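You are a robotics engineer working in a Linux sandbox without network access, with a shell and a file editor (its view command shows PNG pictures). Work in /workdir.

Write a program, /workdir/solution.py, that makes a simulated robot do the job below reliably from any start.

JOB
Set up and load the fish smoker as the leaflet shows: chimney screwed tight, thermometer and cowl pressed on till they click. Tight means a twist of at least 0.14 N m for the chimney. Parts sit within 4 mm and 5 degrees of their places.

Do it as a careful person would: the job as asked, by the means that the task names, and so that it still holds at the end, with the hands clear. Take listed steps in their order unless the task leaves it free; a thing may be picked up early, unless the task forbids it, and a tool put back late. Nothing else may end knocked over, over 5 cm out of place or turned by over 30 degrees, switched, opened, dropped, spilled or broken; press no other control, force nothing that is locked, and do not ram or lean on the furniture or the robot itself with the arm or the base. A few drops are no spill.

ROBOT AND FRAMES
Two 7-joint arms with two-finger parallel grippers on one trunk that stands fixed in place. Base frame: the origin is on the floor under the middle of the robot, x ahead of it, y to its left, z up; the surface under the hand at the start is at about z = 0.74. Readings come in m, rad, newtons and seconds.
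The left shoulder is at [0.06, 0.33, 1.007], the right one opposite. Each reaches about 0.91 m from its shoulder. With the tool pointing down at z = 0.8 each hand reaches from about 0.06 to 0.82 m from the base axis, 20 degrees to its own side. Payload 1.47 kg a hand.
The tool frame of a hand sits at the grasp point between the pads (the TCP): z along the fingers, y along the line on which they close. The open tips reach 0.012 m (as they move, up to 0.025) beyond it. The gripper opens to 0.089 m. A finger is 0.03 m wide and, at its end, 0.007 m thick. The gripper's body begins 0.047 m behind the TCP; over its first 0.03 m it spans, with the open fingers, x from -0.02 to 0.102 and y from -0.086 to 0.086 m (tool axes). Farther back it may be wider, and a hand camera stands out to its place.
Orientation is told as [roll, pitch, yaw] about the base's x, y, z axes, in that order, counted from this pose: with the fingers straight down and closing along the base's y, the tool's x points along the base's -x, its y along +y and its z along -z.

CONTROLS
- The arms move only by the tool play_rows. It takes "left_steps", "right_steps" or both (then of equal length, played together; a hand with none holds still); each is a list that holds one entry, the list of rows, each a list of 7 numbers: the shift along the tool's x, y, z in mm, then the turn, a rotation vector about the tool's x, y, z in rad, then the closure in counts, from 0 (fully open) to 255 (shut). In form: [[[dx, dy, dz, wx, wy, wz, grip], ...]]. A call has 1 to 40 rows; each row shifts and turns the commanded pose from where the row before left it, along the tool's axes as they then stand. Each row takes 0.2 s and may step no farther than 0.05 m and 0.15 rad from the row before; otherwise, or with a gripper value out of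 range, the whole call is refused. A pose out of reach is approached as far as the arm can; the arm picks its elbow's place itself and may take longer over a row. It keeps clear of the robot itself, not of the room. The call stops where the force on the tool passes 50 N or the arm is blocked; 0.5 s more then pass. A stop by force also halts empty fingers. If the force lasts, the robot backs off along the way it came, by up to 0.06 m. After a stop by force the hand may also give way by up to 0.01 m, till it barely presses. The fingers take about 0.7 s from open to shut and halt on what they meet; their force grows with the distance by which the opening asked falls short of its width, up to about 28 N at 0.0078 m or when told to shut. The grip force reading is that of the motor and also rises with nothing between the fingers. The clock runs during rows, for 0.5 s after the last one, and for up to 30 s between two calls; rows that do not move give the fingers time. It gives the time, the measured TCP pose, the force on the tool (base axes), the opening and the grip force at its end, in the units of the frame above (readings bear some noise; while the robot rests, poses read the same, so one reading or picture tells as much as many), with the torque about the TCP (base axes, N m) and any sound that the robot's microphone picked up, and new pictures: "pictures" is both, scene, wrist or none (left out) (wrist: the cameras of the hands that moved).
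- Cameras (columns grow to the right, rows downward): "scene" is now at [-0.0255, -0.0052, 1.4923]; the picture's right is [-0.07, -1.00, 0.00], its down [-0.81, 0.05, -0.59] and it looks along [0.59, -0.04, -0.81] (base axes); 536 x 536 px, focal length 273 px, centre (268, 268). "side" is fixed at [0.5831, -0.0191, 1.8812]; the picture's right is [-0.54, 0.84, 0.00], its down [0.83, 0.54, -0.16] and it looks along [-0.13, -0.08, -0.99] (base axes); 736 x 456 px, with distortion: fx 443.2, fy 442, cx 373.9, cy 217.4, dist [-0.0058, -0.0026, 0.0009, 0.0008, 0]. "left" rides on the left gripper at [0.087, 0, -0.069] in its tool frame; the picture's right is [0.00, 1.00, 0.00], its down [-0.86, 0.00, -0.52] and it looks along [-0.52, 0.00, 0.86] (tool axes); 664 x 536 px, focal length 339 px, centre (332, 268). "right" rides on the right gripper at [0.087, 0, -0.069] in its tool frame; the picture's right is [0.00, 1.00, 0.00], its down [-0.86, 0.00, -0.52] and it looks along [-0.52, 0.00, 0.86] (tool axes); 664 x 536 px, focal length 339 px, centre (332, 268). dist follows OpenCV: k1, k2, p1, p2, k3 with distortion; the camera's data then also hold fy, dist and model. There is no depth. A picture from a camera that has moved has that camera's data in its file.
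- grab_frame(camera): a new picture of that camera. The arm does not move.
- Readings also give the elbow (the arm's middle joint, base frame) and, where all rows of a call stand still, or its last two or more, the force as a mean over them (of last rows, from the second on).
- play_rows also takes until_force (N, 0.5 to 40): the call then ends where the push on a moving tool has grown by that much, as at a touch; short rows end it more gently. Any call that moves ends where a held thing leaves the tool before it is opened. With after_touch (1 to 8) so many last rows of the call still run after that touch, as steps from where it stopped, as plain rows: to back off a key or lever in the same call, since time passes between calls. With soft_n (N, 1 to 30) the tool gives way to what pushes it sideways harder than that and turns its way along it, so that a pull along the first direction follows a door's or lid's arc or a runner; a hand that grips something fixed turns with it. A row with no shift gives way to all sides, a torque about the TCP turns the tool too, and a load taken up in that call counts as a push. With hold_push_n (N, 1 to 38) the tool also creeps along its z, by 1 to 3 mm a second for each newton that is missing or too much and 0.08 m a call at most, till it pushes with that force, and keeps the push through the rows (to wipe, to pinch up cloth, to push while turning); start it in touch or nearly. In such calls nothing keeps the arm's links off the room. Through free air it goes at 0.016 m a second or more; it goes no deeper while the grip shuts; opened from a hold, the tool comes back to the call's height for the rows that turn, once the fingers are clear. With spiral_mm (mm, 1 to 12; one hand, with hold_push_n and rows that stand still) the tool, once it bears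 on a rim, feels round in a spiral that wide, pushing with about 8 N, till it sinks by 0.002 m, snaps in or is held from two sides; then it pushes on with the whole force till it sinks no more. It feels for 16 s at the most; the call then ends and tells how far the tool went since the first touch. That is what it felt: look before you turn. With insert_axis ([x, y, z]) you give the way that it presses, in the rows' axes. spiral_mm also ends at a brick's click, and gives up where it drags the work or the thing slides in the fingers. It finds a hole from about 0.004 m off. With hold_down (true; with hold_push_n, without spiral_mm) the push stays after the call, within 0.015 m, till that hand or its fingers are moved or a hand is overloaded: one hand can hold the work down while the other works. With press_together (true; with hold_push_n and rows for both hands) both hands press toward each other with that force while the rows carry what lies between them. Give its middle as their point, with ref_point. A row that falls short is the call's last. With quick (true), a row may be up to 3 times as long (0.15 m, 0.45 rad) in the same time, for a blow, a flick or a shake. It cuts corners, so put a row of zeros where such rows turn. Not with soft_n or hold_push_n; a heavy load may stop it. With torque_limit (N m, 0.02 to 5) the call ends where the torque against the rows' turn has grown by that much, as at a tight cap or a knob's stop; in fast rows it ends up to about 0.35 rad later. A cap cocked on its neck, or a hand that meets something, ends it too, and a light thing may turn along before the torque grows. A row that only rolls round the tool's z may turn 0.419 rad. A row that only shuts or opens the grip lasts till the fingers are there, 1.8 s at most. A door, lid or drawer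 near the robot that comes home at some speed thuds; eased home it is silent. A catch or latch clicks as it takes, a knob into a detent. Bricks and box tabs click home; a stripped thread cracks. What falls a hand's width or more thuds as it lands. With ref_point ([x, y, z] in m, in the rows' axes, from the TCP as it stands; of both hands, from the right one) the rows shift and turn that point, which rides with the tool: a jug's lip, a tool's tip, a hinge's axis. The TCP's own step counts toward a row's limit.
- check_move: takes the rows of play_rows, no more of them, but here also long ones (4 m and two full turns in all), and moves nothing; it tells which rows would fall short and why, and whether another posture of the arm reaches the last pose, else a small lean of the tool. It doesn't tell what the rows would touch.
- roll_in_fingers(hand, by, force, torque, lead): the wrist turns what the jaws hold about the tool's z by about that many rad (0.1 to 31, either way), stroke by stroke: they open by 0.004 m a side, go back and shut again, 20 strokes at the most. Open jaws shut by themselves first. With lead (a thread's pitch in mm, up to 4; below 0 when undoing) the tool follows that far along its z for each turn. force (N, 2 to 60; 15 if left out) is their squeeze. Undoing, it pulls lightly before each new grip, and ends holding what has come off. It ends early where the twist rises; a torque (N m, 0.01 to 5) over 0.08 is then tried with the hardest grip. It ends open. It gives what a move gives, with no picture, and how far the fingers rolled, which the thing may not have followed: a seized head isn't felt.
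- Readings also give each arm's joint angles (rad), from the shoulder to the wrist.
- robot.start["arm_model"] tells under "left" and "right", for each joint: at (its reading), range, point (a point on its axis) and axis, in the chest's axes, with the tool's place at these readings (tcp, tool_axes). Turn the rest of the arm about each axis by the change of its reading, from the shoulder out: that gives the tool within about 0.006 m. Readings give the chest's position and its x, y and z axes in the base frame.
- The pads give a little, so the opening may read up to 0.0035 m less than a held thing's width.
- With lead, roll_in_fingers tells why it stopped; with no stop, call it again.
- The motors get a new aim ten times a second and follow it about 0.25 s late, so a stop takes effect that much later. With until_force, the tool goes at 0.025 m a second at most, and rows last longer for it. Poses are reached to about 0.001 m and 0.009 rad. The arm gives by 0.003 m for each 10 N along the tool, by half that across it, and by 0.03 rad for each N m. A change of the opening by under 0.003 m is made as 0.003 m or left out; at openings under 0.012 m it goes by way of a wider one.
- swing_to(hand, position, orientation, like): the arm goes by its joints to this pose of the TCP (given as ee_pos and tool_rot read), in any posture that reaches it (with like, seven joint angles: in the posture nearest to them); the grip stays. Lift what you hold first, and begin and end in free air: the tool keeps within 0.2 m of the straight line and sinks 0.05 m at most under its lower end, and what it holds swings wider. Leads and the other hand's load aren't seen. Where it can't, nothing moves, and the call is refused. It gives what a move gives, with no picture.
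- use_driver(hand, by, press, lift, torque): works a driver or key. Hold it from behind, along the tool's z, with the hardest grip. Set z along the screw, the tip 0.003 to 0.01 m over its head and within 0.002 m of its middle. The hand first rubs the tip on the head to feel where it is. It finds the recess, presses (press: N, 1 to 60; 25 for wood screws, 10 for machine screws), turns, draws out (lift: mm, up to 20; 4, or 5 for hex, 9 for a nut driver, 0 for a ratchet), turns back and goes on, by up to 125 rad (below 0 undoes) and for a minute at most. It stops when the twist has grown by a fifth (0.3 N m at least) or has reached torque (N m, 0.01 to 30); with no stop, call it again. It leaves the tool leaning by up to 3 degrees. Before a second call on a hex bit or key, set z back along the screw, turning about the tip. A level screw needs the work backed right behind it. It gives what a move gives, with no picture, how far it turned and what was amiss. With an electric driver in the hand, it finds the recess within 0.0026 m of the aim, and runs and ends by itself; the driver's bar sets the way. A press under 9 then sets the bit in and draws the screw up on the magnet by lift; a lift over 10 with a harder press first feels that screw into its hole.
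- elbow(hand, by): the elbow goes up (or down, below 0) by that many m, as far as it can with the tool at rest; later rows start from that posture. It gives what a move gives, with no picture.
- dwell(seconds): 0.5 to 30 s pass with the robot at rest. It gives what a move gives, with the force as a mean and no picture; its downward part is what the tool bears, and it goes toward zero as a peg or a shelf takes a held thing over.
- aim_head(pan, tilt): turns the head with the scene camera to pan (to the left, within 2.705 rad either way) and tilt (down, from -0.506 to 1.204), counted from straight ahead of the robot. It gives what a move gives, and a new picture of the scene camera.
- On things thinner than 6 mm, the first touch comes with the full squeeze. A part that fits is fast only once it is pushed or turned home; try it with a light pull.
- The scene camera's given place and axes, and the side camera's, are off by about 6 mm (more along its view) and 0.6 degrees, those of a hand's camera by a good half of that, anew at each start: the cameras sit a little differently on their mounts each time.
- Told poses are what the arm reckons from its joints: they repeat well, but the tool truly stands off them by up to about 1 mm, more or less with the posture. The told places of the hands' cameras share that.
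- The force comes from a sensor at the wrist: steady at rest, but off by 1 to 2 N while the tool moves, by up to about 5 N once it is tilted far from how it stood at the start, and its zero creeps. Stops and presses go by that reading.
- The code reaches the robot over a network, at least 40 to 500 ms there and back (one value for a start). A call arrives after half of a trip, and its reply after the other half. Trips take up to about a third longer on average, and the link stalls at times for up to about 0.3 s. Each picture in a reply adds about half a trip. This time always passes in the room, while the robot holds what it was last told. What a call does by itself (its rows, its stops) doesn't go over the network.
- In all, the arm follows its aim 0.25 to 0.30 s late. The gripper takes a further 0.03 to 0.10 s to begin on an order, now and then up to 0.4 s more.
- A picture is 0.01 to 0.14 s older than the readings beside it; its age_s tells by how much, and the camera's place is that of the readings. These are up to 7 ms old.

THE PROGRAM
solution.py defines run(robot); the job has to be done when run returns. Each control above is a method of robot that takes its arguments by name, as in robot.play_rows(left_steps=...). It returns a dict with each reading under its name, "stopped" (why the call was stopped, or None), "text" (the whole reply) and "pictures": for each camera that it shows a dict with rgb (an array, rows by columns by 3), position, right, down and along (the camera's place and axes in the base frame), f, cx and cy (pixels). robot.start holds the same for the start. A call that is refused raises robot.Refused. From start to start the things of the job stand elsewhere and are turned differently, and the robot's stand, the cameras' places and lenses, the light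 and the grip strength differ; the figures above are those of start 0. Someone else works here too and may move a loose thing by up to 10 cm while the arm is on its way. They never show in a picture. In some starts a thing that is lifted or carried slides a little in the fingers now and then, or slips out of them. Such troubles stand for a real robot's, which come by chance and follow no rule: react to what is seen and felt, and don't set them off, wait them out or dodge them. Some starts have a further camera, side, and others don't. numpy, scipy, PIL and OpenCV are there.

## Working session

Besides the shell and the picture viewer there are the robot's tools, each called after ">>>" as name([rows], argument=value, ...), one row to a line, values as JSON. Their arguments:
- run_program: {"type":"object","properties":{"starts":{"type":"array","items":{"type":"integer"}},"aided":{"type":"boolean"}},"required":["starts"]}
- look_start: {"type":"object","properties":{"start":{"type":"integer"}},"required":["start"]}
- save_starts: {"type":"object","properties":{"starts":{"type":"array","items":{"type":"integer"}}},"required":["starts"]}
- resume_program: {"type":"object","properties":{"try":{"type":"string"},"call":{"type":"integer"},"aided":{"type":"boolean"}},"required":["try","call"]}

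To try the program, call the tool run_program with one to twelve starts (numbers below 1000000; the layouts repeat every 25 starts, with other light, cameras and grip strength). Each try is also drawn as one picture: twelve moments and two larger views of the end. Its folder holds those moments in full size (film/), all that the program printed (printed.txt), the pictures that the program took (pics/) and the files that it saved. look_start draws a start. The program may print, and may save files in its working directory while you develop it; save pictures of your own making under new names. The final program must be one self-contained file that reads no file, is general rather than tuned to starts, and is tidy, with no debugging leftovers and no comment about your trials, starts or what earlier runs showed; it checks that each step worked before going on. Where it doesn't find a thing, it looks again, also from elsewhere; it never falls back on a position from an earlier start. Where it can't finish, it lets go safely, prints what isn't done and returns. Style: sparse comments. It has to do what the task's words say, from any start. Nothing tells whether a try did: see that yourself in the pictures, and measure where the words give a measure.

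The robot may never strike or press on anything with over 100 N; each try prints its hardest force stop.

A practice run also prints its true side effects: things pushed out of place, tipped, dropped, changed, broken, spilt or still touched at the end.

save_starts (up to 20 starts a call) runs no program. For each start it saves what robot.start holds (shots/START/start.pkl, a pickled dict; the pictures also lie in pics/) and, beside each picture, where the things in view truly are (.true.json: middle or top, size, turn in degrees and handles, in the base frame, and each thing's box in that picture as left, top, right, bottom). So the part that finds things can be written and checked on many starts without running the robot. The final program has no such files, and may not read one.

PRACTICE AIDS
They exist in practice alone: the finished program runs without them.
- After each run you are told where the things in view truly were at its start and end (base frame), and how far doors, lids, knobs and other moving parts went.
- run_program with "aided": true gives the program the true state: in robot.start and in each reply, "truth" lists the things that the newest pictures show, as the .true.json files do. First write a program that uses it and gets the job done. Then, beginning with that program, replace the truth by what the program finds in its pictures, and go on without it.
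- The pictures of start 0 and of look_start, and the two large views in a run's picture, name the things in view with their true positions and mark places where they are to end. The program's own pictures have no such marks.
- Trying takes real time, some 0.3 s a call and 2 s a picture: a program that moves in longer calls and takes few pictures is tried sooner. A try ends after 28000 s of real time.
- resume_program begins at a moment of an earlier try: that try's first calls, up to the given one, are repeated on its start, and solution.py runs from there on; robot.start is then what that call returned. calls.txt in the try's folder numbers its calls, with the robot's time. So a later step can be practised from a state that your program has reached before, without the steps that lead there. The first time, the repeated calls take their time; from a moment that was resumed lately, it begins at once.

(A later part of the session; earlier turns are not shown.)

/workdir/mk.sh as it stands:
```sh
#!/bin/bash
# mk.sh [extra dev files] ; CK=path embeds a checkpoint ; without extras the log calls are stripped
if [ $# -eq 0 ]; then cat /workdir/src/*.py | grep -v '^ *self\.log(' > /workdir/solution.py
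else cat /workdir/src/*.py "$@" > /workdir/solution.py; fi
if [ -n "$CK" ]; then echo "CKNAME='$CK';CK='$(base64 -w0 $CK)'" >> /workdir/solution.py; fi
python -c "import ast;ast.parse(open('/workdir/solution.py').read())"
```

```bash
cd /workdir && cat src/70_job.py src/65_find.py src/60_plan.py
```

```text
# ---------------------------------------------------------------- the scene and the plans

class Scene:
    def __init__(self, robot):
        self.state = {"sounds": set(), **robot.start}
        self.hands = [Hand(robot, self.state, name) for name in ("left", "right")]
        self.box = Part("fire box", BOX)
        self.stand, self.board = Part("rod stand", STAND, turns=1), Part("board", BOARD, turns=1)
        self.pans = [Part("wood chip pan", PAN, self.box, flat(x, 0, 9.5), PAN_GRIPS, floor=4, rise=60) for x in (31, -31)]
        self.plate = Part("drip plate", PLATE, self.box, flat(0, 0, 38), PLATE_GRIPS,
                          floor=10, rise=35, proud=6, spread=(8, 8, 8, 8, 8, 5))
        self.chamber = Part("smoke chamber", CHAMBER, self.box, flat(0, 0, 45), CHAMBER_GRIPS, floor=4, rise=45, proud=6)
        rod = dict(grips=ROD_GRIPS, rise=125, proud=5, slants=(45, -45, 90, -90), spread=(7, 7, 1.5, 0.3, 2, 3))
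        self.sprats = [Part("sprat rod", SPRATS, self.chamber, SLOTS[i], **rod) for i in (0, 2, 3, 5)]
        self.salmon = [Part("salmon rod", SALMON, self.chamber, SLOTS[i], **rod) for i in (1, 4)]
        self.lid = Part("smoker lid", LID, self.chamber, flat(0, 0, 130), LID_GRIPS, turns=1, floor=4, rise=50, proud=6)
        fitting = dict(turns=12, spread=(5, 5, 4, 8, 8, 0))
        self.chimney = Part("chimney", CHIMNEY, self.lid, flat(*COLLAR, 35), CHIMNEY_GRIPS, CHIMNEY_HOLDS,
                            rise=45, near=20, rest=6.3, proud=11, **fitting)
        self.thermometer = Part("thermometer", THERMOMETER, self.lid, flat(*PORT, 13), THERMOMETER_GRIPS, THERMOMETER_HOLDS,
                                rise=60, near=38, proud=18, **fitting)
        self.cowl = Part("chimney cowl", COWL, self.chimney, flat(0, 0, 30.5), COWL_GRIPS, COWL_HOLDS,
                         rise=40, near=18, proud=9, **fitting)
        self.rods, self.fittings = self.sprats + self.salmon, [self.chimney, self.thermometer, self.cowl]
        self.large = [self.box, self.stand, self.board, *self.pans, self.plate, self.chamber, self.lid]
        self.parts = self.large + self.rods + self.fittings

    def other(self, hand):
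        return self.hands[hand is self.hands[0]]

    def things(self, *but):
        return [(p.shape, p.pose) for p in self.parts if p.local is not None and p not in but]

    def obstacles(self, *but):
        """The things, the leaflet that leans behind the fire box, and the wall to the right of the table."""
        if self.box.local is None:
            return self.things(*but)
        x, y = self.box.pose[:2, 3]
        return self.things(*but) + [(LEAFLET, pose((x + 125, y, TABLE), 0.42 * Y)), (WALL, pose((x, y - 650, TABLE)))]

    def locate(self, atlas, part):
        """Searches the overview for a part that stands upright; tells whether it was found."""
        twins = [p.pose for p in self.parts if p.shape is part.shape and p is not part and p.local is not None]
        T, score = find_upright(atlas, part, part.seat[2, 3] if part.done else TABLE + part.floor, twins)
        self.log("locate", part, atlas.views, T, score)
        if score < FOUND:
            return False
        heading = (-0.3, -1, 0) if part.local is None else part.pose[:3, 0]
        if (part.done or len(part.turns) == 2) and T[:3, 0] @ heading < 0:
            T = T @ flat(0, 0, 0, np.pi)
        if part.local is not None and norm(T[:3, 3] - part.pose[:3, 3]) < 5 and angle(T[:3, 0], heading) < rad(2):
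            return True
        if part.done:
            part, T = self.box, T @ inv(part.pose) @ self.box.pose
        part.set(T if part.grips else flat(*T[:2, 3], TABLE, yaw_of(T)), None)
        return True

    def patches(self, atlas, part):
        """Places at which the colour of a fitting shows on the table, or that of a rod's tab at any height."""
        x, y = np.moveaxis(atlas.places - self.box.pose[:2, 3], 2, 0)
        if part.round:
            size, levels, near = 36, [TABLE + 25], (x > -300) & (x < 135) & (np.abs(y) < 340)
            things = self.things(part, self.board, self.stand, *self.rods, *self.fittings)
        else:
            size, levels, near = 16, TABLE + np.arange(12, 160, 16), (x > -250) & (x < 200) & (np.abs(y - 150) < 370)
            things = self.obstacles(part, self.stand)
        allowed = np.array([near] * len(levels))
        for (mask, z), (shape, T) in itertools.product(zip(allowed, levels), things):
            places = np.c_[atlas.places[mask], np.full(mask.sum(), z - size / 2)]
            mask[mask] = shape.distance(apply(inv(T), places)) > 4
        return atlas.blobs(part.shape.colour, size, levels, allowed)

    def suspects(self, atlas, part):
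        """Places at which a small part may lie, the last known one first.
        One that was dropped may also lie on the smoker, where its colour does not stand out."""
        centres = self.patches(atlas, part)
        if part.round:
            if part.setbacks and self.lid.done:
                centres += list(apply(self.lid.pose, grid(range(-90, 91, 45), (-45, 0, 45), [25])))
            fits = sorted([find_loose(atlas.views, part, centre, self.things(part)) for centre in centres], key=second, reverse=True)
            centres = [T[:3, 3] for T, score in fits if score > 0.15]
        else:
            centres += [(self.chamber.pose @ slot @ part.core)[:3, 3] for slot in SLOTS]
        kept = [] if part.local is None else [part.centre]
        taken = [rod.centre for rod in self.rods if rod.local is not None]
        for centre in centres:
            if all(norm(centre - other) > 18 for other in kept + taken):
                kept.append(centre)
        return kept[:4 if part.round else 8]

    def hang_rods(self, views):
        """The rods hang on the stand's hooks; those with the orange fish carry the salmon."""
        hooks = [self.stand.pose @ flat(x, 0, 98) for x in HOOKS]
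        hooks.sort(key=lambda T: tint(views, orange, apply(T, grid((-5, 5), (-40, -28, 28, 40), (0, -20)))))
        for rod, T in zip(self.rods, hooks):
            rod.set(T, self.stand)

    def way(self, hand, goal):
        """A clear path from where the hand is, with its load, or None."""
        balls = np.vstack([gripper_balls(hand.opening)] + ([hand.load.balls(hand.load.local)] if hand.load else []))
        return route(hand.chain, hand.pose, goal, balls, self.obstacles(hand.load) + [(OPEN_HAND, self.other(hand).pose)])

    def passable(self, hand, part, grip, goal):
        """Whether the hand could carry the part to the goal with this grip while the other one rests."""
        balls = np.vstack([gripper_balls(grip.width), part.balls(inv(grip.pose))])
        things = self.obstacles(part) + [(OPEN_HAND, self.other(hand).rest)]
        return route(hand.chain, part.pose @ grip.pose, goal, balls, things) is not None

    def picks(self, hand, part, grips):
        """The grips that this hand can take, cheapest first."""
        poses = np.array([part.pose @ g.pose for g in grips])
        cost = np.array([g.cost for g in grips]) + np.where(poses[:, 2, 2] < -0.45, 0, np.inf)
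        for T in part.failed:
            alike = (poses[:, :3, 1] @ T[:3, 1]) ** 8 + np.maximum(1 - norm(rotvec(inv(T) @ poses), axis=1) / 0.6, 0)
            cost += 2 * alike * (norm(poses[:, :3, 3] - T[:3, 3], axis=1) < 25)
        free = np.flatnonzero(np.isfinite(cost))
        if len(free):
            widths = [grips[i].wide for i in free]
            cost[free] += rate(hand.chain, poses[free], widths, self.obstacles(part), HOVER)
        return [(cost[i], grips[i]) for i in np.argsort(cost) if np.isfinite(cost[i])]

    def slants(self, part):
        """The ways by which the part slides into its seat freely."""
        skin, things = part.balls(np.eye(4)), self.things(part)
        return [0] + [x for x in part.slants if clearance(
            [part.above(part.near + s * (part.rise - part.near), s * x) for s in np.linspace(0, 1, 12)], skin, things).min() > 0.5]

    def puts(self, hand, part, grips):
        """The ways to seat the part with these grips: cost, grip, turn in the seat, and slant."""
        ways = list(itertools.product(grips, part.turns))
        poses = np.array([part.seat @ turn @ grip.pose for grip, turn in ways])
        cost = rate(hand.chain, poses, [grip.width + 2 * RELEASE for grip, _ in ways], self.obstacles(part), CLEAR)
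        slants = self.slants(part)
        ways = [(c + 0.7 * bool(x), grip, turn, x) for c, (grip, turn) in zip(cost, ways) if np.isfinite(c) for x in slants]
        reach = hand.chain.solve([part.above(part.rise, x) @ turn @ grip.pose for _, grip, turn, x in ways])[1] if ways else []
        return sorted([(way[0] + c / 2, *way[1:]) for way, c in zip(ways, reach) if np.isfinite(c)], key=first)

    def plan(self, part, hands=()):
        """The cheapest way to take the part to its seat: cost, hand and grip."""
        options = []
        for hand in hands or self.hands:
            picks = {grip: cost for cost, grip in self.picks(hand, part, part.grips)[:24]}
            if picks:
                options += [(cost + picks[grip], hand, grip, part.above(part.rise, x) @ turn @ grip.pose)
                            for cost, grip, turn, x in self.puts(hand, part, picks)]
        for cost, hand, grip, goal in sorted(options, key=first)[:12]:
            if self.passable(hand, part, grip, goal):
                return cost, hand, grip
        return np.inf, None, None

    def meeting(self, giver, part, held):
        """Where the other hand can take a turned part along its axis: the giver's pose and the taker's grip."""
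        taker, things = self.other(giver), self.obstacles(part)
        grips = [g for g in part.grips if g.cost == 0]
        n, wide = len(grips), grips[0].wide
        aloft, jaws = pose(2000 * Z), Balls(gripper_balls(part.holds[0].width + 2 * RELEASE))
        room = np.min([clearance([aloft @ backed(g.pose, b) for g in grips], gripper_balls(wide), [(jaws, aloft @ backed(held, a))])
                       for a, b in ((0, 0), (0, 25), (20, 0), (40, 0))], 0)
        pair = np.where(room > 1, 6 / (np.maximum(room, 0) + 2), np.inf)[(np.arange(n) - np.arange(n)[:, None]) % n]
        spins = np.array([flat(0, 0, 0, 2 * np.pi * i / n) for i in range(n)])
        axes = [axis for axis in directions(70) if axis[2] > -0.05 and axis[1] * taker.side > 0.2]
        best = np.inf, None, None
        for spot in self.box.pose[:3, 3] * Y + [(400, 0, 900), (380, 0, 980), (440, 0, 1050)]:
            for T in [along(spot, axis) for axis in axes]:
                crossing = giver.side * (spot[1] - backed(T @ spins @ held, 250)[:, 1, 3])
                gives = rate(giver.chain, T @ spins @ held, [89] * n, things, CLEAR) + np.maximum(crossing + 60, 0) / 30
                if np.isfinite(gives).any():
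                    takes = rate(taker.chain, T @ spins @ grips[0].pose, [wide] * n, things, HOVER)
                    cost = gives[:, None] + takes + pair
                    i, j = np.unravel_index(cost.argmin(), cost.shape)
                    best = min(best, (cost[i, j], T @ spins[i] @ held, grips[(j - i) % n]), key=first)
            if best[0] < 4:
                break
        return best

    def plan_handover(self, part, hands):
        """The cheapest grip by which one hand can pass a turned part to the other: cost, hand and grip."""
        options = [(cost + seat[0], hand, grip) for hand in hands
                   for seat in self.puts(self.other(hand), part, part.grips[:1])[:1]
                   for cost, grip in self.picks(hand, part, part.holds)[:8]]
        for cost, hand, grip in sorted(options, key=first):
            more, goal, _ = self.meeting(hand, part, grip.pose)
            if more < np.inf and self.passable(hand, part, grip, goal):
                return cost + more + 3, hand, grip
        return np.inf, None, None

    def choose(self, part, hands):
        direct = self.plan(part, hands)
        return min(direct, self.plan_handover(part, hands), key=first) if part.holds and direct[0] > 6 else direct

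    def free_places(self, part):
        """Places and their bases at which the part could wait: a slot for a rod, else its own place or the tray."""
        if part in self.rods:
            return [(slot, self.chamber) for slot in SLOTS]
        lying = pose(turn=part.pose[:3, :3])
        height = 4 - part.balls(lying)[:, 2].min()
        spots = [part.pose[:3, 3], *apply(self.stand.pose, grid((90, 30, -30), (-115, -190), [height]))]
        return [(flat(*spot, yaw) @ lying, None) for spot in spots for yaw in rad((0, 90, -90, 45, -45, 135, -135, 180))]

    def stopover(self, part, earlier=()):
        """A free place and its base from which the part can get to its seat, once the earlier parts are in theirs."""
        stood, best = (part.pose, part.on), (np.inf, None)
        for spot in self.free_places(part):
            with part.bound_for(*spot):
                T = part.seat
                free = clearance(part.above(5), part.balls(np.eye(4)), self.things(part))[0] > 2.5
                cost = self.plan(part)[0] if free else np.inf
            if cost < best[0]:
                part.set(T, None)
                with foreseen(earlier):
                    best = min(best, (cost + self.choose(part, self.hands)[0], spot), key=first)
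                part.set(*stood)
            if best[0] < (9 if part.round else 4):
                break
        return best[1]

    def pressing(self, part):
        """A hand, and the pose at which its shut fingertips rest on the middle of the fitting."""
        top, options = apply(part.seat, Z * part.shape.bounds[1][2]), []
        for hand, lean in itertools.product(self.hands, (0, 15)):
            edge = 12 if lean and part is self.thermometer else 0
            poses = np.array([tool(top, yaw, rad(lean)) @ pose((edge, 0, -tip_reach(0))) for yaw in rad(AROUND)])
            cost = rate(hand.chain, poses, [0] * len(poses), self.obstacles(part), CLEAR) + lean / 4
            options += [(c + 0.3 * norm(rotvec(inv(T) @ hand.pose)) + norm(T - hand.pose) / 500, hand, T) for c, T in zip(cost, poses)]
        cost, hand, T = min(options, key=first)
        if cost == np.inf:
            raise Trouble(f"no hand can press on the {part.name}")
        return hand, T

    def viewpoints(self, point):
        """A hand, and poses from which it sees the point close up from three sides."""
        options = []
        for hand, back in itertools.product(self.hands, (80, 120)):
            yaws, leans = rad(grid(range(0, 360, 20), (0, 20))).T
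            poses = backed(np.array([tool(point, *turn) for turn in zip(yaws, leans)]), back)
            cost = rate(hand.chain, poses, [89] * len(poses), self.obstacles(), 0, 10) + leans + back / 40
            total, chosen = 0, []
            for _ in range(3):
                i = cost.argmin()
                total, chosen = total + min(cost[i], 20), chosen + [i] * int(cost[i] < np.inf)
                cost = cost + 4 * np.maximum(1.9 - np.abs(wrap(yaws - yaws[i])), 0)
            options.append((total, hand, poses[chosen]))
        _, hand, poses = min(options, key=first)
        if len(poses) < 2:
            raise Trouble("no hand gets near enough for a look")
        return hand, poses

    def share(self, parts):
        """Deals out their places among like parts, and sorts them so that none stands in the way of a later one."""
        places, costs = [part.place for part in parts], np.zeros((len(parts), len(parts)))
        for (i, part), (j, place) in itertools.product(enumerate(parts), enumerate(places)):
            part.place = place
            costs[i, j] = min(self.plan(part)[0], 100)
        for i, j in zip(*linear_sum_assignment(costs ** 2)):
            parts[i].place = places[j]

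        def cost_as_last(last):
            with foreseen([part for part in parts if part is not last]):
                return self.plan(last)[0]

        return sorted(parts, key=cost_as_last, reverse=True)


# ---------------------------------------------------------------- finding

SEEN, FOUND, LIKELY, SURE = 0.28, 0.33, 0.4, 0.48


def likeness(views, shape, T, score):
    return score + (0.3 * (tint(views, shape.colour, apply(T, shape.marks)) - 0.5) if shape.colour else 0)


def best_fit(views, shape, T, spreads, others, pivot=np.eye(4)):
    """Fits within each spread in turn; a wider one counts only where it fits clearly better."""
    fits = [fit(views, shape, T, spread, others, pivot) for spread in spreads]
    return max(fits, key=lambda found: found[1] + 0.06 * (found is fits[0]))


def find_upright(atlas, part, level, twins):
    """The best pose of a part that stands on the level, away from its twins, and how well it fits."""
    guesses = atlas.guess_upright(part.shape, level, 4 + len(twins)) + ([] if part.local is None else [part.pose])
    guesses = [T for T in guesses if all(norm(T[:2, 3] - twin[:2, 3]) > 35 for twin in twins)]
    if len(part.turns) == 1:
        guesses += [T @ flat(0, 0, 0, np.pi) for T in guesses]
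    fits = [fit(atlas.views, part.shape, T, part.spread) for T in guesses]
    return max([(T, likeness(atlas.views, part.shape, T, score)) for T, score in fits], key=second, default=(None, 0))


def find_loose(views, part, centre, things):
    """The best pose of a fitting, or of a rod with its tab, near the centre where it rests on something; and its fit."""
    def judged(T, mm, degrees):
        T, score = fit(views, part.shape, T, (mm, mm, mm, degrees, degrees, degrees * (not part.round)), things, part.core)
        room = clearance(T, part.balls(np.eye(4)), things)[0]
        taken = any(norm(((U - T) @ part.core)[:3, 3]) < 14 for shape, U in things if shape in (SPRATS, SALMON))
        return T, likeness(views, part.shape, T, score) - 0.02 * max(0, abs(room) - 4) - taken

    poses = [along(centre, axis) for axis in (Z, -Z, *directions(130))]
    if part.round:
        poses, keep = guess_shifts(views, part.shape, poses, centre, (24, 24, 21)), 6
    else:
        poses = [T @ flat(0, 0, 0, spin) @ inv(part.core) for T in poses if T[2, 2] > -0.3 for spin in rad(range(0, 180, 18))]
        poses, keep = guess_shifts(views, TAB, poses, centre, (15, 15, 15)), 14
    guesses = []
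    for T in poses:
        if len(guesses) < keep and all(norm(rotvec(inv(U) @ T @ part.turns), axis=1).min() > rad(26) for U in guesses):
            guesses.append(T)
    fits = sorted([judged(T, 4, 12) for T in guesses], key=second)
    return max([judged(T, 2, 5) for T, _ in fits[-3:]], key=second)


# ---------------------------------------------------------------- planning

HOVER, APPROACH, CLEAR, RELEASE = 65.0, 35.0, 42.0, 3.0
CLUTTER = Shape([oblong(1000, 1000, 55)], [block(1000, 1000, 0, 55)]), pose(TABLE * Z)
OPEN_HAND = Balls(gripper_balls(89))


def backed(poses, by):
    return poses @ pose(-Z * by)


def sweep(a, b, long_way, bend):
    """Poses from a to b, turning about the vertical the short or the long way, on a path bent aside."""
    whole = Rotation.from_matrix(b[:3, :3] @ a[:3, :3].T)
    spin = wrap(2 * np.arctan2(*whole.as_quat()[2:]))
    tilt = (Rotation.from_rotvec(-spin * Z) * whole).as_rotvec()
    spin -= long_way * np.copysign(2 * np.pi, spin)
    way = b[:3, 3] - a[:3, 3]
    n = 2 + int(max((norm(way) + 2 * norm(bend)) / 35, np.hypot(spin, norm(tilt)) / 0.135))
    return np.array([pose(a[:3, 3] + s * way + np.sin(np.pi * s) * bend, s * spin * Z) @ pose(turn=s * tilt)
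                     @ pose(turn=a[:3, :3]) for s in np.linspace(0, 1, n)])


def route(chain, start, goal, balls, things):
    """A low, clear way: straight up, across above any small thing that is not known, straight down.
    At the edge of the reach it leaves the last of the climb till it is under way."""
    def clear(path):
        return clearance(path, balls, [*things, CLUTTER]).min() > 10

    inward = unit((chain.shoulder - (start[:3, 3] + goal[:3, 3]) / 2) * [1, 1, 0])
    for bend, long_way in itertools.product((0, 70, 150), (False, True)):
        paths = (sweep(*[shifted(T, Z * max(0, level - T[2, 3])) for T in (start, goal)], long_way, bend * inward)
                 for level in np.arange(min(goal[2, 3], 950), 1200, 15))
        for path in itertools.islice(filter(clear, paths), 0, 5, 2):
            for _ in range(5):
                reached = np.isfinite(chain.solve(path)[1])
                if reached[int(path[0, 2, 3] <= start[2, 3]):].all():
                    return [*path, goal]
                path[:, 2, 3] -= min(15, path[0, 2, 3] - start[2, 3]) * np.maximum(1 - np.arange(len(path)) / 3, 0)
                if not reached[3:].all() or not clear(path):
                    break
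    return None


def rate(chain, poses, widths, things, back, margin=0.0):
    """The cost of working at each pose, infinite where it is out of reach, or blocked on the way back or up."""
    room = np.full(len(poses), np.inf)
    ways = [(by, 0) for by in (0, 15, 30) if by < back] + list(itertools.product({0, back}, (0, 12, 25, 45, 70, 100, 140)))
    for width, (by, up) in itertools.product(set(widths), ways):
        mine = (np.array(widths) == width) & (room > margin)
        if mine.any():
            room[mine] = np.minimum(room[mine], clearance(shifted(backed(poses[mine], by), up * Z), gripper_balls(width), things))
    cost, free = np.full(len(poses), np.inf), room > margin
    if free.any():
        reach = chain.solve(np.vstack([poses[free], backed(poses[free], back)]))[1].reshape(2, -1).mean(0)
        cost[free] = 5 / (room[free] + 0.5) + reach
    return cost
```

```bash
cd /workdir && cat src/00_head.py src/35_arm.py src/40_parts.py; cat dev/dbg.py
```

```text
"""Sets up and loads the fish smoker. Lengths are in mm, poses are 4 x 4 matrices in the base frame."""
import contextlib
import itertools
import re
from operator import itemgetter

import cv2
import numpy as np
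from numpy.linalg import inv, norm
from scipy.optimize import linear_sum_assignment
from scipy.spatial.transform import Rotation

X, Y, Z = np.eye(3)
DOWN = np.diag([-1.0, 1.0, -1.0])
TABLE = 740.0
rad, first, second = np.radians, itemgetter(0), itemgetter(1)


class Trouble(Exception):
    """A step did not work and may be tried again."""


# ---------------------------------------------------------------- poses

def pose(p=(0, 0, 0), turn=(0, 0, 0)):
    T = np.eye(4)
    T[:3, :3] = turn if np.ndim(turn) == 2 else Rotation.from_rotvec(turn).as_matrix()
    T[:3, 3] = p
    return T


def flat(x, y, z, yaw=0.0):
    return pose((x, y, z), Z * yaw)


def apply(T, points):
    return np.asarray(points, float) @ T[:3, :3].T + T[:3, 3]


def shifted(T, by):
    return pose(by) @ T


def rotvec(R):
    return Rotation.from_matrix(R[..., :3, :3]).as_rotvec()


def unit(v):
    return np.asarray(v, float) / (norm(v, axis=-1, keepdims=True) + 1e-12)


def angle(a, b):
    return float(np.arccos(np.clip(unit(a) @ unit(b), -1, 1)))


def wrap(a):
    return (a + np.pi) % (2 * np.pi) - np.pi


def yaw_of(T):
    return float(np.arctan2(T[1, 0], T[0, 0]))


def frame(p, z, y):
    """Pose at p with the given z axis and a y axis as near to y as can be."""
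    z = unit(z)
    x = unit(np.cross(y, z))
    return pose(p, np.array([x, np.cross(z, x), z]).T)


def along(p, z):
    return frame(p, z, Y if abs(unit(z)[1]) < 0.9 else X)


def tool(p, yaw, lean=0.0):
    """Tool pose with the camera on the side that yaw points to; lean > 0 points the fingers that way."""
    return flat(*p, yaw + np.pi) @ pose(turn=Y * lean) @ pose(turn=DOWN)


def tip_reach(opening):
    """How far the finger tips stand beyond the TCP; they swing on 55 mm links."""
    return np.sqrt(55.0 ** 2 - (opening / 2 - 9.0) ** 2) - 30.0


# ---------------------------------------------------------------- arms

OUT_OF_REACH = "out of reach"


class Chain:
    """Kinematics of one arm, for many poses at a time."""
    HOME = np.array([0, -0.2, 0, 2.0, 0, 1.3, 0])

    def __init__(self, model, chest):
        self.at = np.array(model["at"])
        self.limits = np.array(model["range"])
        self.axes = unit(np.array(model["axis"]) @ chest[:3, :3].T)
        self.points = apply(chest, np.array(model["point"]) * 1000)
        self.tcp = chest @ frame(np.array(model["tcp"]) * 1000, model["tool_axes"][2], model["tool_axes"][1])
        self.shoulder = self.points[0]

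    def forward(self, q):
        R, t = np.tile(np.eye(3), (len(q), 1, 1)), np.zeros((len(q), 3))
        axes, points = [], []
        for a, p, d in zip(self.axes, self.points, (q - self.at).T):
            axes.append(R @ a)
            points.append(R @ p + t)
            K = np.cross(np.eye(3), a)
            R = R @ (np.eye(3) + np.sin(d)[:, None, None] * K + (1 - np.cos(d))[:, None, None] * (K @ K))
            t = points[-1] - R @ p
        return R @ self.tcp[:3, :3], R @ self.tcp[:3, 3] + t, np.stack(axes, 1), np.stack(points, 1)

    def solve(self, poses):
        """Joint angles with the elbow up, and a cost that is infinite out of reach."""
        poses = np.array(poses).reshape(-1, 4, 4)
        q = np.tile(self.HOME, (len(poses), 1))
        out = poses[:, :3, 3] - 250 * poses[:, :3, 2] - self.shoulder
        q[:, 0] = np.arctan2(out[:, 1], out[:, 0]) * self.axes[0, 2]
        R = self.forward(q)[0]
        twist = Rotation.from_matrix(R.transpose(0, 2, 1) @ poses[:, :3, :3]).as_quat()
        q[:, 6] = wrap(2 * np.arctan2(twist[:, 2], twist[:, 3])) * np.sign(self.axes[6] @ self.tcp[:3, 2])
        free = [0, 1, 3, 4, 5, 6]
        for _ in range(30):
            R, p, axes, points = self.forward(q)
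            miss = np.c_[(poses[:, :3, 3] - p) / 300, rotvec(poses[:, :3, :3] @ R.transpose(0, 2, 1))]
            J = np.concatenate([np.cross(axes, p[:, None] - points) / 300, axes], 2)[:, free]
            step = np.linalg.solve(J @ J.transpose(0, 2, 1) + 1e-3 * np.eye(6), J @ miss[..., None])[..., 0]
            q[:, free] += step * np.minimum(1, 0.4 / (norm(step, axis=1, keepdims=True) + 1e-9))
            q[:, 3] = np.maximum(q[:, 3], 0.45)
        q[:, 6] = wrap(q[:, 6])
        room = np.minimum(q - self.limits[:, 0], self.limits[:, 1] - q).min(1)
        cost = (10 * np.maximum(1.2 - q[:, 3], 0) ** 2 + 3 * np.maximum(0.8 - room, 0)
                + 3 * np.maximum(0.55 - q[:, 5], 0) + 0.5 * np.maximum(np.abs(q[:, 4]) - 0.9, 0))
        bad = (norm(miss, axis=1) > 0.003) | (q[:, 3] < 0.56) | (room < 0.25) | (q[:, 5] < 0.08)
        return q, np.where(bad, np.inf, cost)


class Hand:
    def __init__(self, robot, state, name):
        self.robot, self.state, self.name = robot, state, name
        chest = pose(np.array(state["chest position"]) * 1000, np.array(state["chest axes"]).T)
        self.chain = Chain(state["arm_model"][name], chest)
        self.side = 1 if name == "left" else -1
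        self.rest = tool((300, self.side * 440, 1080), 0)
        self.grip, self.mount = 0, None
        self.load = self.origin = self.width = None

    def read(self, what):
        return np.array(self.state[f"{self.name}_{what}"])

    @property
    def pose(self):
        return pose(self.read("ee_pos") * 1000, Rotation.from_euler("xyz", self.read("tool_rot")).as_matrix() @ DOWN)

    @property
    def opening(self):
        return float(self.read("opening")) * 1000

    def pads(self):
        """An upright frame between the finger tips, with y along the line on which they close."""
        return frame(apply(self.pose, Z * (tip_reach(self.opening) - 8)), Z, self.pose[:3, 1])

    def call(self, control, **arguments):
        try:
            reply = getattr(self.robot, control)(**arguments)
        except self.robot.Refused as refusal:
            raise Trouble(f"{control} was refused: {refusal}") from refusal
        self.state.update(reply)
        self.state["sounds"] |= set(re.findall(r"\w+", str(reply.get("heard", ""))))
        return reply["stopped"] or OUT_OF_REACH * (OUT_OF_REACH in reply["text"])

    def rows(self, goals, step=40.0, spin=0.14):
        rows, T = [], self.pose
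        for goal in goals:
            way, turn = goal[:3, 3] - T[:3, 3], rotvec(inv(T) @ goal)
            n = int(max(1, np.ceil(norm(way) / step), np.ceil(norm(turn) / spin)))
            for i in range(n):
                R = (T @ pose(turn=turn * i / n))[:3, :3]
                rows.append([*map(float, R.T @ way / n), *map(float, turn / n), self.grip])
            T = goal
        return rows

    def still(self, n):
        return [[0, 0, 0, 0, 0, 0, self.grip] for _ in range(n)]

    def play(self, rows, **how):
        for i in range(0, len(rows), 40):
            stopped = self.call("play_rows", pictures="none", **{self.name + "_steps": [rows[i:i + 40]]}, **how)
            if stopped:
                return stopped

    def move(self, *goals, step=40.0):
        """Goes through the goals; where a row falls a little short, it goes on from there."""
        for _ in range(3):
            stopped = self.play(self.rows(goals, step) + self.still(2))
            gaps = [norm(self.pose[:3, 3] - T[:3, 3]) + 20 * norm(rotvec(inv(T) @ self.pose)) for T in goals]
            if stopped not in (None, OUT_OF_REACH) or min(gaps) > 20:
                break
            if gaps[-1] < 3:
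                return
            goals = goals[min(np.argmin(gaps) + 1, len(goals) - 1):]
        if stopped not in (None, OUT_OF_REACH) or gaps[-1] > 6:
            raise Trouble(f"the {self.name} hand was held up: {stopped or OUT_OF_REACH}")

    def follow(self, path):
        """Goes along a path through free air in stretches, raising the elbow wherever it has sunk aside."""
        for stretch in np.array_split(path, 1 + len(path) // 9):
            self.move(*stretch)
            if self.sag() > 70:
                self.call("elbow", hand=self.name, by=0.3)

    def feel(self, goal, force, step, **how):
        """Goes toward the goal till it touches something; gives the way that is left."""
        self.play(self.rows([goal], step) + self.still(1), until_force=force, **how)
        return norm(goal[:3, 3] - self.pose[:3, 3])

    def open(self, width):
        self.grip = int(np.clip((88.9 - width) / 0.35, 0, 255))
        self.play(self.still(3))

    def shut(self):
        self.grip = 255
        self.play(self.still(4))

    def holds(self):
        return self.opening > max(self.width - 3, 1.5)

    def swing(self, T):
        self.call("swing_to", hand=self.name, position=(T[:3, 3] / 1000).tolist(), like=self.chain.solve(T)[0][0].tolist(),
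                  orientation=Rotation.from_matrix(T[:3, :3] @ DOWN).as_euler("xyz").tolist())

    def sag(self):
        """How far the elbow is from the place that the plans count on."""
        elbows = self.chain.forward(np.array([self.read("joint angles"), self.chain.solve(self.pose)[0][0]]))[3][:, 3]
        return norm(elbows[0] - elbows[1])

    def twisted(self):
        return self.sag() > 110 or abs(self.read("joint angles")[6] - self.chain.solve(self.pose)[0][0, 6]) > 1.5

    def picture(self):
        return self.robot.grab_frame(camera=self.name)["pictures"][self.name], self.pose

    def view(self, picture, T):
        loads = [(self.load.shape, self.load.pose)] if self.load else []
        return View(picture, T @ self.mount, free_pixels(picture, self.mount, self.opening), loads)

    def look(self):
        return self.view(*self.picture())


# ---------------------------------------------------------------- the parts

def corners(a, b):
    return [(x * a, y * b) for x in (1, -1) for y in (1, -1)]


def rod_shape(fish):
    ends = [line((0, y, z), (1.8, y, z), 0.45) for y, z in ((66.9, 3.7), (66.9, -3.8), (10.4, 24.6), (10.8, 3.9))]
    ends += [line((2.2, 57.5, 3.7), (2.2, 66, 3.7), 1.6), line((2.2, 12, 3.7), (2.2, 19, 3.7), 2.3)]
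    return Shape([*TAB_EDGES, mirrored(np.vstack(ends)), *[oblong(5.2, 1.1, 4.6, 0.4, 1.2, (0, y)) for y in (55, -55)]],
                 [*TAB.blocks, *fish, *[block(5.3, 1.15, -4.8, 4.7, (0, y)) for y in (55, -55)]],
                 black, grid([0], (-6, 0, 6), (9, 14, 19)))


BOX = Shape([oblong(119, 79, 54.7, 2), oblong(107, 67, 45, 2, 8),
             *[oblong(30.3, 35.3, 14.7, 1, 4, (x, 0)) for x in (31, -31)],
             mirrored(np.vstack([line((63, 36, 37.4), (75, 36, 37.4), 3), line((62, 37, 37.4), (62, 50, 37.4), 3),
                                 line((65, 56.2, 47), (80, 56.2, 47), 3), line((81, 40, 47), (81, 55, 47), 3)]))],
            [*walls(119, 79, 3, 0, 54.7), *walls(119, 79, 12, 0, 45), block(119, 79, 0, 7),
             *[block(9.5, 10.1, 0, 37.4, at) for at in corners(71.5, 46.1)]])
PAN = Shape([oblong(24.8, 29.7, 22, 4, 3), oblong(23.8, 28.7, 22, 4, 3), oblong(24.8, 29.7, 0.5, 4, 6)],
            [block(24.8, 29.7, 0, 22)], wood, grid((-15, 0, 15), (-20, 0, 20), [20]))
PLATE = Shape([oblong(74.8, 49.8, 8.2, 3, 4), oblong(72.2, 47.4, 2.9, 5), oblong(19.7, 2.85, 25.8, 0.5, 2),
               uprights(19.7, 2.85, 8, 25, 3)],
              [block(74.8, 49.8, 0, 2.7), *walls(74.8, 49.8, 1, 0, 8.2), block(19.7, 2.85, 0, 25.8)])
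SLOTS = [flat(x, 0, 103) for x in range(-80, 81, 32)]
NOTCH = np.vstack([line((4.75, 58.3, 110), (4.75, 63, 110), 2), line((3.25, 58.3, 99), (3.25, 58.3, 106), 2),
                   line((0, 58.3, 99), (3, 58.3, 99)), line((5, 58.3, 110), (16, 58.3, 110))])
CHAMBER = Shape([oblong(113, 73, 135, 1, 4), oblong(110, 70, 135, 1, 8), oblong(110, 70, 0, 1, 5),
                 uprights(113, 73, 12, 133, 8), uprights(110, 70, 2, 85, 5),
                 *[mirrored(NOTCH) + [slot[0, 3], 0, 0, 0, 0, 0] for slot in SLOTS]],
                [*walls(113, 73, 3, 0, 135), *[block(110, 2.35, 89, 99, (0, y)) for y in (60.65, -60.65)],
                 *[block(7.5, 29.5, 100, 114, (x, 0)) for x in (120.5, -120.5)]])
TAB_EDGES = oblong(2.85, 10.4, 24.6, 1, 2), uprights(2.85, 10.4, 6, 22, 3)
TAB = Shape([*TAB_EDGES, *[mirrored(line((2.2, 1, z), (2.2, 19, z), 3)) for z in (3.7, -3.8)]],
            [block(2.3, 67, -3.9, 3.8), block(2.9, 10.6, 0, 24.8)])
SPRATS = rod_shape([block(8, 15, -80, 8, (0, y)) for y in (32, -32)])
SALMON = rod_shape([block(7, 13, -73, 7, (0, y)) for y in (34, -34)])
HOOKS = (np.arange(6) - 2.5) * 41
STAND = Shape([*[line((-124, y, 103.6), (124, y, 103.6)) for y in (58, 63, -58, -63)],
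               oblong(141, 166, 12.3, 12, 8, (0, -85))],
              [*[block(124.6, 2.5, 84, 94, (0, y)) for y in (60.5, -60.5)],
               *[block(3, 6, 0, 98, at) for at in corners(121.6, 60.5)],
               *(np.array(walls(140, 165, 6, 0, 12.3)) - 85 * Y), block(140, 165, 0, 4, (0, -85))],
              black, grid(HOOKS, (-6, 6), [116]))
PORT, COLLAR = (-64, 0), (68, 0)
LID = Shape([oblong(115, 75, 8.6, 2), oblong(8.8, 34.8, 37.6, 2, 3), ring(7.9, 21.3, 24, PORT), ring(3.9, 21.3, 16, PORT),
             ring(12.3, 18.3, 36, COLLAR), ring(9.1, 17.3, 24, COLLAR)],
            [block(115, 75, 0, 8.6), block(8.7, 34.5, 24, 39), block(7, 7, 0, 21, PORT), block(10, 10, 0, 17, COLLAR)])
BOARD = Shape([oblong(100, 30, 12, 3), ring(9, 46, 20, (-68, 0))], [block(100, 30, 0, 12), block(9, 9, 0, 46, (-68, 0))],
              wood, grid(range(-92, 93, 23), (-23, 23), [12]))
LEAFLET = Shape([oblong(100, 330, 290)], [block(100, 330, -50, 290, (100, 0))])
WALL = Shape([oblong(900, 100, 900)], [block(900, 100, 0, 900)])
CHIMNEY = Round([(16.8, -26, -10), (14, -10, 12), (18, 12, 16), (14, 16, 26)],
                [(16.8, -26), (16.8, -10), (18, 12), (18, 16), (14, 26), (10, 26), (13.5, -26)],
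                black, grid((-8, 8), (-8, 8), (-20, 0, 20)))
THERMOMETER = Round([(18.7, 8, 21.5), (2, -22, 8)], [(17.3, 8), (18.7, 9.3), (18.7, 20.5), (17.1, 22), (1.5, 22), (2, -22)],
                    steel, grid((-11, 0, 11), (-11, 0, 11), [15]))
COWL = Round([(18.7, -14.5, -2), (12, -2, 4), (21, 4, 7), (12, 7, 10), (4, 10, 13)],
             [(18.7, -14.5), (18.7, -2), (21, 4), (21, 7)], brass, grid((-11, 0, 11), (-11, 0, 11), (-8, 5)))


class Grip:
    """A tool pose in a part's frame. The pads' middle line meets the point `at`, `bite` from their tips;
    they come down with a `gap` to either side."""

    def __init__(self, at, yaw, lean, width, bite, gap=5.0, floor=-np.inf, roll=0, cost=0.0):
        T = tool(at, rad(yaw), rad(lean)) @ flat(0, 0, 0, rad(roll))
        T[2, 3] = max(at[2], floor + bite * np.cos(rad(lean)) + 16 * abs(np.sin(rad(lean))))
        self.pose = T @ pose(Z * (bite - tip_reach(width)))
        self.width, self.wide, self.bite, self.cost = width, width + 2 * gap, bite, cost + 5 - gap


class Held:
    """The grip that a hand has on its load."""

    def __init__(self, hand):
        self.pose, self.width = inv(hand.load.local), hand.opening


def grips(at, yaws, leans, *shape, cost=0.0, **limits):
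    return [Grip(at, yaw, lean, *shape, cost=cost + abs(lean) / 60 + (lean < 0) / 2, **limits) for yaw in yaws for lean in leans]


AROUND, LEANS = range(0, 360, 15), (0, 15, 25, 35, 45, 55, -15, -30)
PAN_GRIPS = (grips((0, 0, 17), (0, 180), LEANS[:3], 59.4, 6, floor=9.5)
             + grips((0, 0, 17), (90, 270), LEANS[:3], 49.6, 6, floor=9.5))
PLATE_GRIPS = grips((0, 0, 17), (0, 180), LEANS, 8, 9, floor=6)
CHAMBER_GRIPS = [g for y in (71.5, -71.5) for g in grips((0, y, 125), (0, 180), LEANS[:3], 3, 10, floor=114)]
ROD_GRIPS = grips((0, 0, 18), (90, 270), LEANS, 6, 7.5)
LID_GRIPS = grips((0, 0, 31), (90, 270), LEANS, 17.4, 12, floor=13)
CHIMNEY_GRIPS = grips((0, 0, 21), AROUND, (0,), 28, 4)
# Leaning forward would put the camera over the dial, from where the stem's slant does not show.
THERMOMETER_GRIPS = [g for bite, gap in ((7, 5), (4, 3)) for g in grips((0, 0, 15), AROUND, (0, -15, -30, -45), 38, bite, gap)]
COWL_GRIPS = [g for bite, gap in ((10, 5), (6, 3)) for g in grips((0, 0, 5.5), AROUND, (0, 15, 30, -15, -30), 42, bite, gap)]
CHIMNEY_HOLDS = [Grip((0, 0, -18), yaw, lean, 33.6, bite, gap, cost=(10 - bite) / 8)
                 for yaw in AROUND for lean in range(75, 301, 15) for bite, gap in ((10, 5), (5, 5), (5, 3))]
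THERMOMETER_HOLDS = [Grip((0, 0, z), yaw, lean, 4, 9, cost=-z / 20) for yaw in AROUND for lean in range(90, 271, 15)
                     for z in (-8, -12, -16) if z + 15.5 * abs(np.sin(rad(lean))) - 9 * np.cos(rad(lean)) < 4]
COWL_HOLDS = [Grip((0, 0, -12), yaw, lean, 37.4, 7) for yaw in AROUND for lean in range(90, 271, 15)]


def any_grips(shape):
    """Grips that only move a turned part: from any side across its widest band, or from end to end."""
    (radius, *band), low, high = max(shape.stack, key=first), shape.bounds[0][2], shape.bounds[1][2]
    across = [Grip(Z * np.mean(band), yaw, lean, 2 * radius, bite, gap, cost=1)
              for yaw in AROUND for lean in range(0, 360, 15) for bite, gap in ((7, 5), (4, 3))]
    return across + [Grip(Z * (low + high) / 2, yaw, 90, high - low, bite, gap, roll=roll, cost=1.5)
                     for yaw in AROUND for roll in (90, -90) for bite, gap in ((7, 5), (4, 3))]


class Part:
    """A thing of the job. Its pose is kept relative to what carries it: a hand, another part, or the table.
    Its seat is the `place` on its `base`. The `grips` can seat it, the `holds` pass it to the other hand.
    It waits `floor` above the table, enters its seat from `rise` above it (or from there and one of the `slants`
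    aside), is measured last at `near`, should come to `rest` so high above it, and is lifted again if it stays `proud`."""

    def __init__(self, name, shape, base=None, place=None, grips=(), holds=(), turns=2, floor=0, rise=0, near=15,
                 rest=0, proud=3, slants=(), spread=(8, 8, 3, 1, 1, 5)):
        self.name, self.shape, self.base, self.place, self.grips, self.holds = name, shape, base, place, grips, holds
        self.floor, self.rise, self.near, self.rest, self.proud = floor, rise, near, rest, proud
        self.slants, self.spread = slants, spread
        self.round = isinstance(shape, Round)
        self.spares = any_grips(shape) if self.round else ()
        self.core = pose() if self.round else pose(14 * Z)
        self.turns = [flat(0, 0, 0, 2 * np.pi * i / turns) for i in range(turns)]
        self.on = self.local = None
        self.done, self.setbacks, self.failed = False, 0, []

    @property
    def pose(self):
        return self.local if self.on is None else self.on.pose @ self.local

    @property
    def centre(self):
        return (self.pose @ self.core)[:3, 3]

    @property
    def seat(self):
        return self.place if self.base is None else self.base.pose @ self.place

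    @contextlib.contextmanager
    def bound_for(self, place, base):
        """Lets a free place stand in for the seat; any grip will do for that."""
        kept = self.place, self.base, self.grips, self.holds
        self.place, self.base, self.grips, self.holds = place, base, [*self.grips, *self.holds, *self.spares], ()
        try:
            yield
        finally:
            self.place, self.base, self.grips, self.holds = kept

    def above(self, height, aside=0.0):
        return shifted(self.seat @ pose(aside * X), height * Z)

    def set(self, T, on):
        self.on, self.local = on, T if on is None else inv(on.pose) @ T

    def fasten(self):
        self.on, self.local, self.done = self.base, self.place, True

    def level(self):
        """Sets a seated part upright at its known height."""
        if self.base:
            self.base.level()
        self.set(flat(*self.pose[:2, 3], self.seat[2, 3] if self.base else TABLE, yaw_of(self.pose)), self.on)

    def balls(self, T):
        skin = self.shape.skin()
        return np.c_[apply(T, skin[:, :3]), skin[:, 3]]

    def misfit(self):
        """How far the part is beside its seat, how far its highest corner is raised, and how far it is turned."""
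        off = inv(self.seat) @ self.pose
        raised = apply(off, [(*at, 0) for at in corners(*self.shape.bounds[1][:2])])[:, 2].max()
        return norm(off[:2, 3]), raised, np.degrees(norm(rotvec(off)))


@contextlib.contextmanager
def foreseen(parts):
    """Lets the parts stand in their seats for the sake of a plan."""
    stood = [(part, part.on, part.local) for part in parts]
    for part in parts:
        part.on, part.local = part.base, part.place
    try:
        yield
    finally:
        for part, on, local in stood:
            part.on, part.local = on, local


# ---------------------------------------------------------------- dev
import pickle,time,base64,traceback
np.set_printoptions(precision=1,suppress=True,linewidth=200)
def _delta(A,B):
    D=inv(A)@B;return np.r_[D[:3,3],np.degrees(rotvec(D))]
_N=[0]
_print=print
def print(*a,show=True,**k):
    _print(*a,file=open('log.txt','a'))
    if a and str(a[0]).startswith(('Trying','Giving','Not done','The smoker')): _print(*a)
def _draw(tag,views,items):
    ims=[]
    for v in views:
        im=v.rgb.copy()
        for k,p in enumerate(items(v)):
            for q in p: cv2.circle(im,tuple(np.round(q*8).astype(int)),6,[(255,0,0),(0,255,0)][k%2],-1,cv2.LINE_AA,3)
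        ims.append(im)
    cv2.imwrite(f'f{_N[0]:03d}_{tag}.jpg',np.hstack(ims)[:,:,::-1],[1,88])
def _log(self,kind,part,*a):
    n=part.name.split()[-1] if 'rod' not in part.name else part.name.split()[0];t=f"{self.state['time']:.0f}/{self.hands[0].robot.n}"
    if kind in('fit','held','study','glance'):
        views,T,score=a;_N[0]+=1
        print(t,_N[0],kind,n,_delta(part.pose,T) if kind!='study' else (T[:3,3],T[:3,2].round(2).tolist()),round(score,2),flush=True)
        _draw(kind+'_'+n,views if kind=='study' else views[-1:],lambda v:[v.trace(part.shape,T,self.things(part))[1]])
        with open('fits.pkl','ab') as f: pickle.dump((_N[0],kind,part.name,T if kind=='study' else part.pose,T,score,[(cv2.imencode('.png',v.rgb)[1],v.T,v.f,v.centre,np.packbits(v.free),[([p.name for p in self.parts if p.shape is a][0],b) for a,b in v.loads]) for v in views],[(p.name,p.pose) for p in self.parts if p.local is not None and p is not part]),f)
    elif kind=='locate':
        T=a[1];print(t,'locate',n,None if T is None else (T[:3,3],round(np.degrees(yaw_of(T)))),round(a[2],2))
    elif kind=='grip':
        h=a[0];print(t,'grip',n,h.name,round(h.opening,1),h.read('grasp_force'),'short',round(a[1],1),'lean',round(np.degrees(angle(h.pose[:3,2],-Z))),h.read('force'),h.read('joint angles'))
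    elif kind=='down':
        h,g=a;print(t,'down',n,h.pose[:3,3]-g[:3,3],np.degrees(rotvec(h.pose@inv(g))).round(2).tolist(),h.read('force'),(self.state['stopped'] or '')[:40])
    else: print(t,kind,n,*[np.array(x) if isinstance(x,tuple) else x for x in a])
Scene.log=_log
class Counted:
    def __init__(s,r,n=0): s.r,s.n,s.start,s.Refused=r,n,r.start,r.Refused
    def __getattr__(s,k):
        def f(**a):
            s.n+=1;out=getattr(s.r,k)(**a)
            if k!='grab_frame': open('texts.txt','a').write(f"--- {s.n} {k} { {x:y for x,y in a.items() if 'steps' not in x} }\n{out['text']}\n")
            return out
        return f
def _ckpt(J,tag):
    ix=lambda o:None if o is None else (J.parts+J.hands).index(o)
    d=dict(n=J.hands[0].robot.n,state={k:v for k,v in J.state.items() if k not in('pictures','truth')},hands=[(h.mount,h.grip,ix(h.load),h.origin and (h.origin[0],ix(h.origin[1])),h.width) for h in J.hands],
      parts=[(ix(p.on),p.local,ix(p.base),p.place,p.done) for p in J.parts])
    pickle.dump(d,open(f"ck_{d['n']:03d}_{tag}.pkl",'wb'))
def _restore(cls,robot,blob):
    d=pickle.loads(base64.b64decode(blob));R=Counted(robot,d['n']);R.start={**d['state'],**robot.start};J=cls(R);A=J.parts+J.hands;ob=lambda i:None if i is None else A[i]
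    for h,(m,g,l,o,*w) in zip(J.hands,d['hands']): h.mount,h.grip,h.load,h.origin,h.width=m,g,ob(l),o and (o[0],ob(o[1])),(w or [27.6])[0]
    for p,(o,l,b,pl,dn) in zip(J.parts,d['parts']): p.on,p.local,p.base,p.place,p.done=ob(o),l,ob(b),pl,dn
    return J
_seat,_survey,_share,_pick=Job.seat,Job.survey,Job.share,Job.pick
_SKIP=[False]
def _d(J,p):
    if p.done: return
    _SKIP[0]=False;_seat(J,p);_ckpt(J,p.name.replace(' ','_'))
def _s(J,*a):
    if _SKIP[0] and len(a)>2 and not (len(a)==3 and not J.chimney.done and 'lid' in CKNAME): return
    _survey(J,*a);_ckpt(J,'survey')
def _p(J,p):
    for h in J.hands:
        if h.load is p: return h
    return _pick(J,p)
Job.seat,Job.survey,Job.pick=_d,_s,_p
Job.share=lambda J,P: list(P) if _SKIP[0] and any(p.done for p in P) else _share(J,P)
_room=Job.make_room
Job.make_room=lambda J: J.chamber.done or _room(J)
_giveup=Job.assemble
def _a(J):
    try: _giveup(J)
    except Trouble: raise
    except Exception: print(traceback.format_exc());_print(traceback.format_exc());raise
Job.assemble=_a
def _job(robot):
    _SKIP[0]=bool(CK)
    return _restore(Job,robot,CK) if CK else Job(Counted(robot))
def run(robot): _job(robot).run()
CK=None;CKNAME=''
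```

```bash
cd /workdir && ./mk.sh dev/dbg.py && cp -r src src_v3
```

```text
(no output)
```

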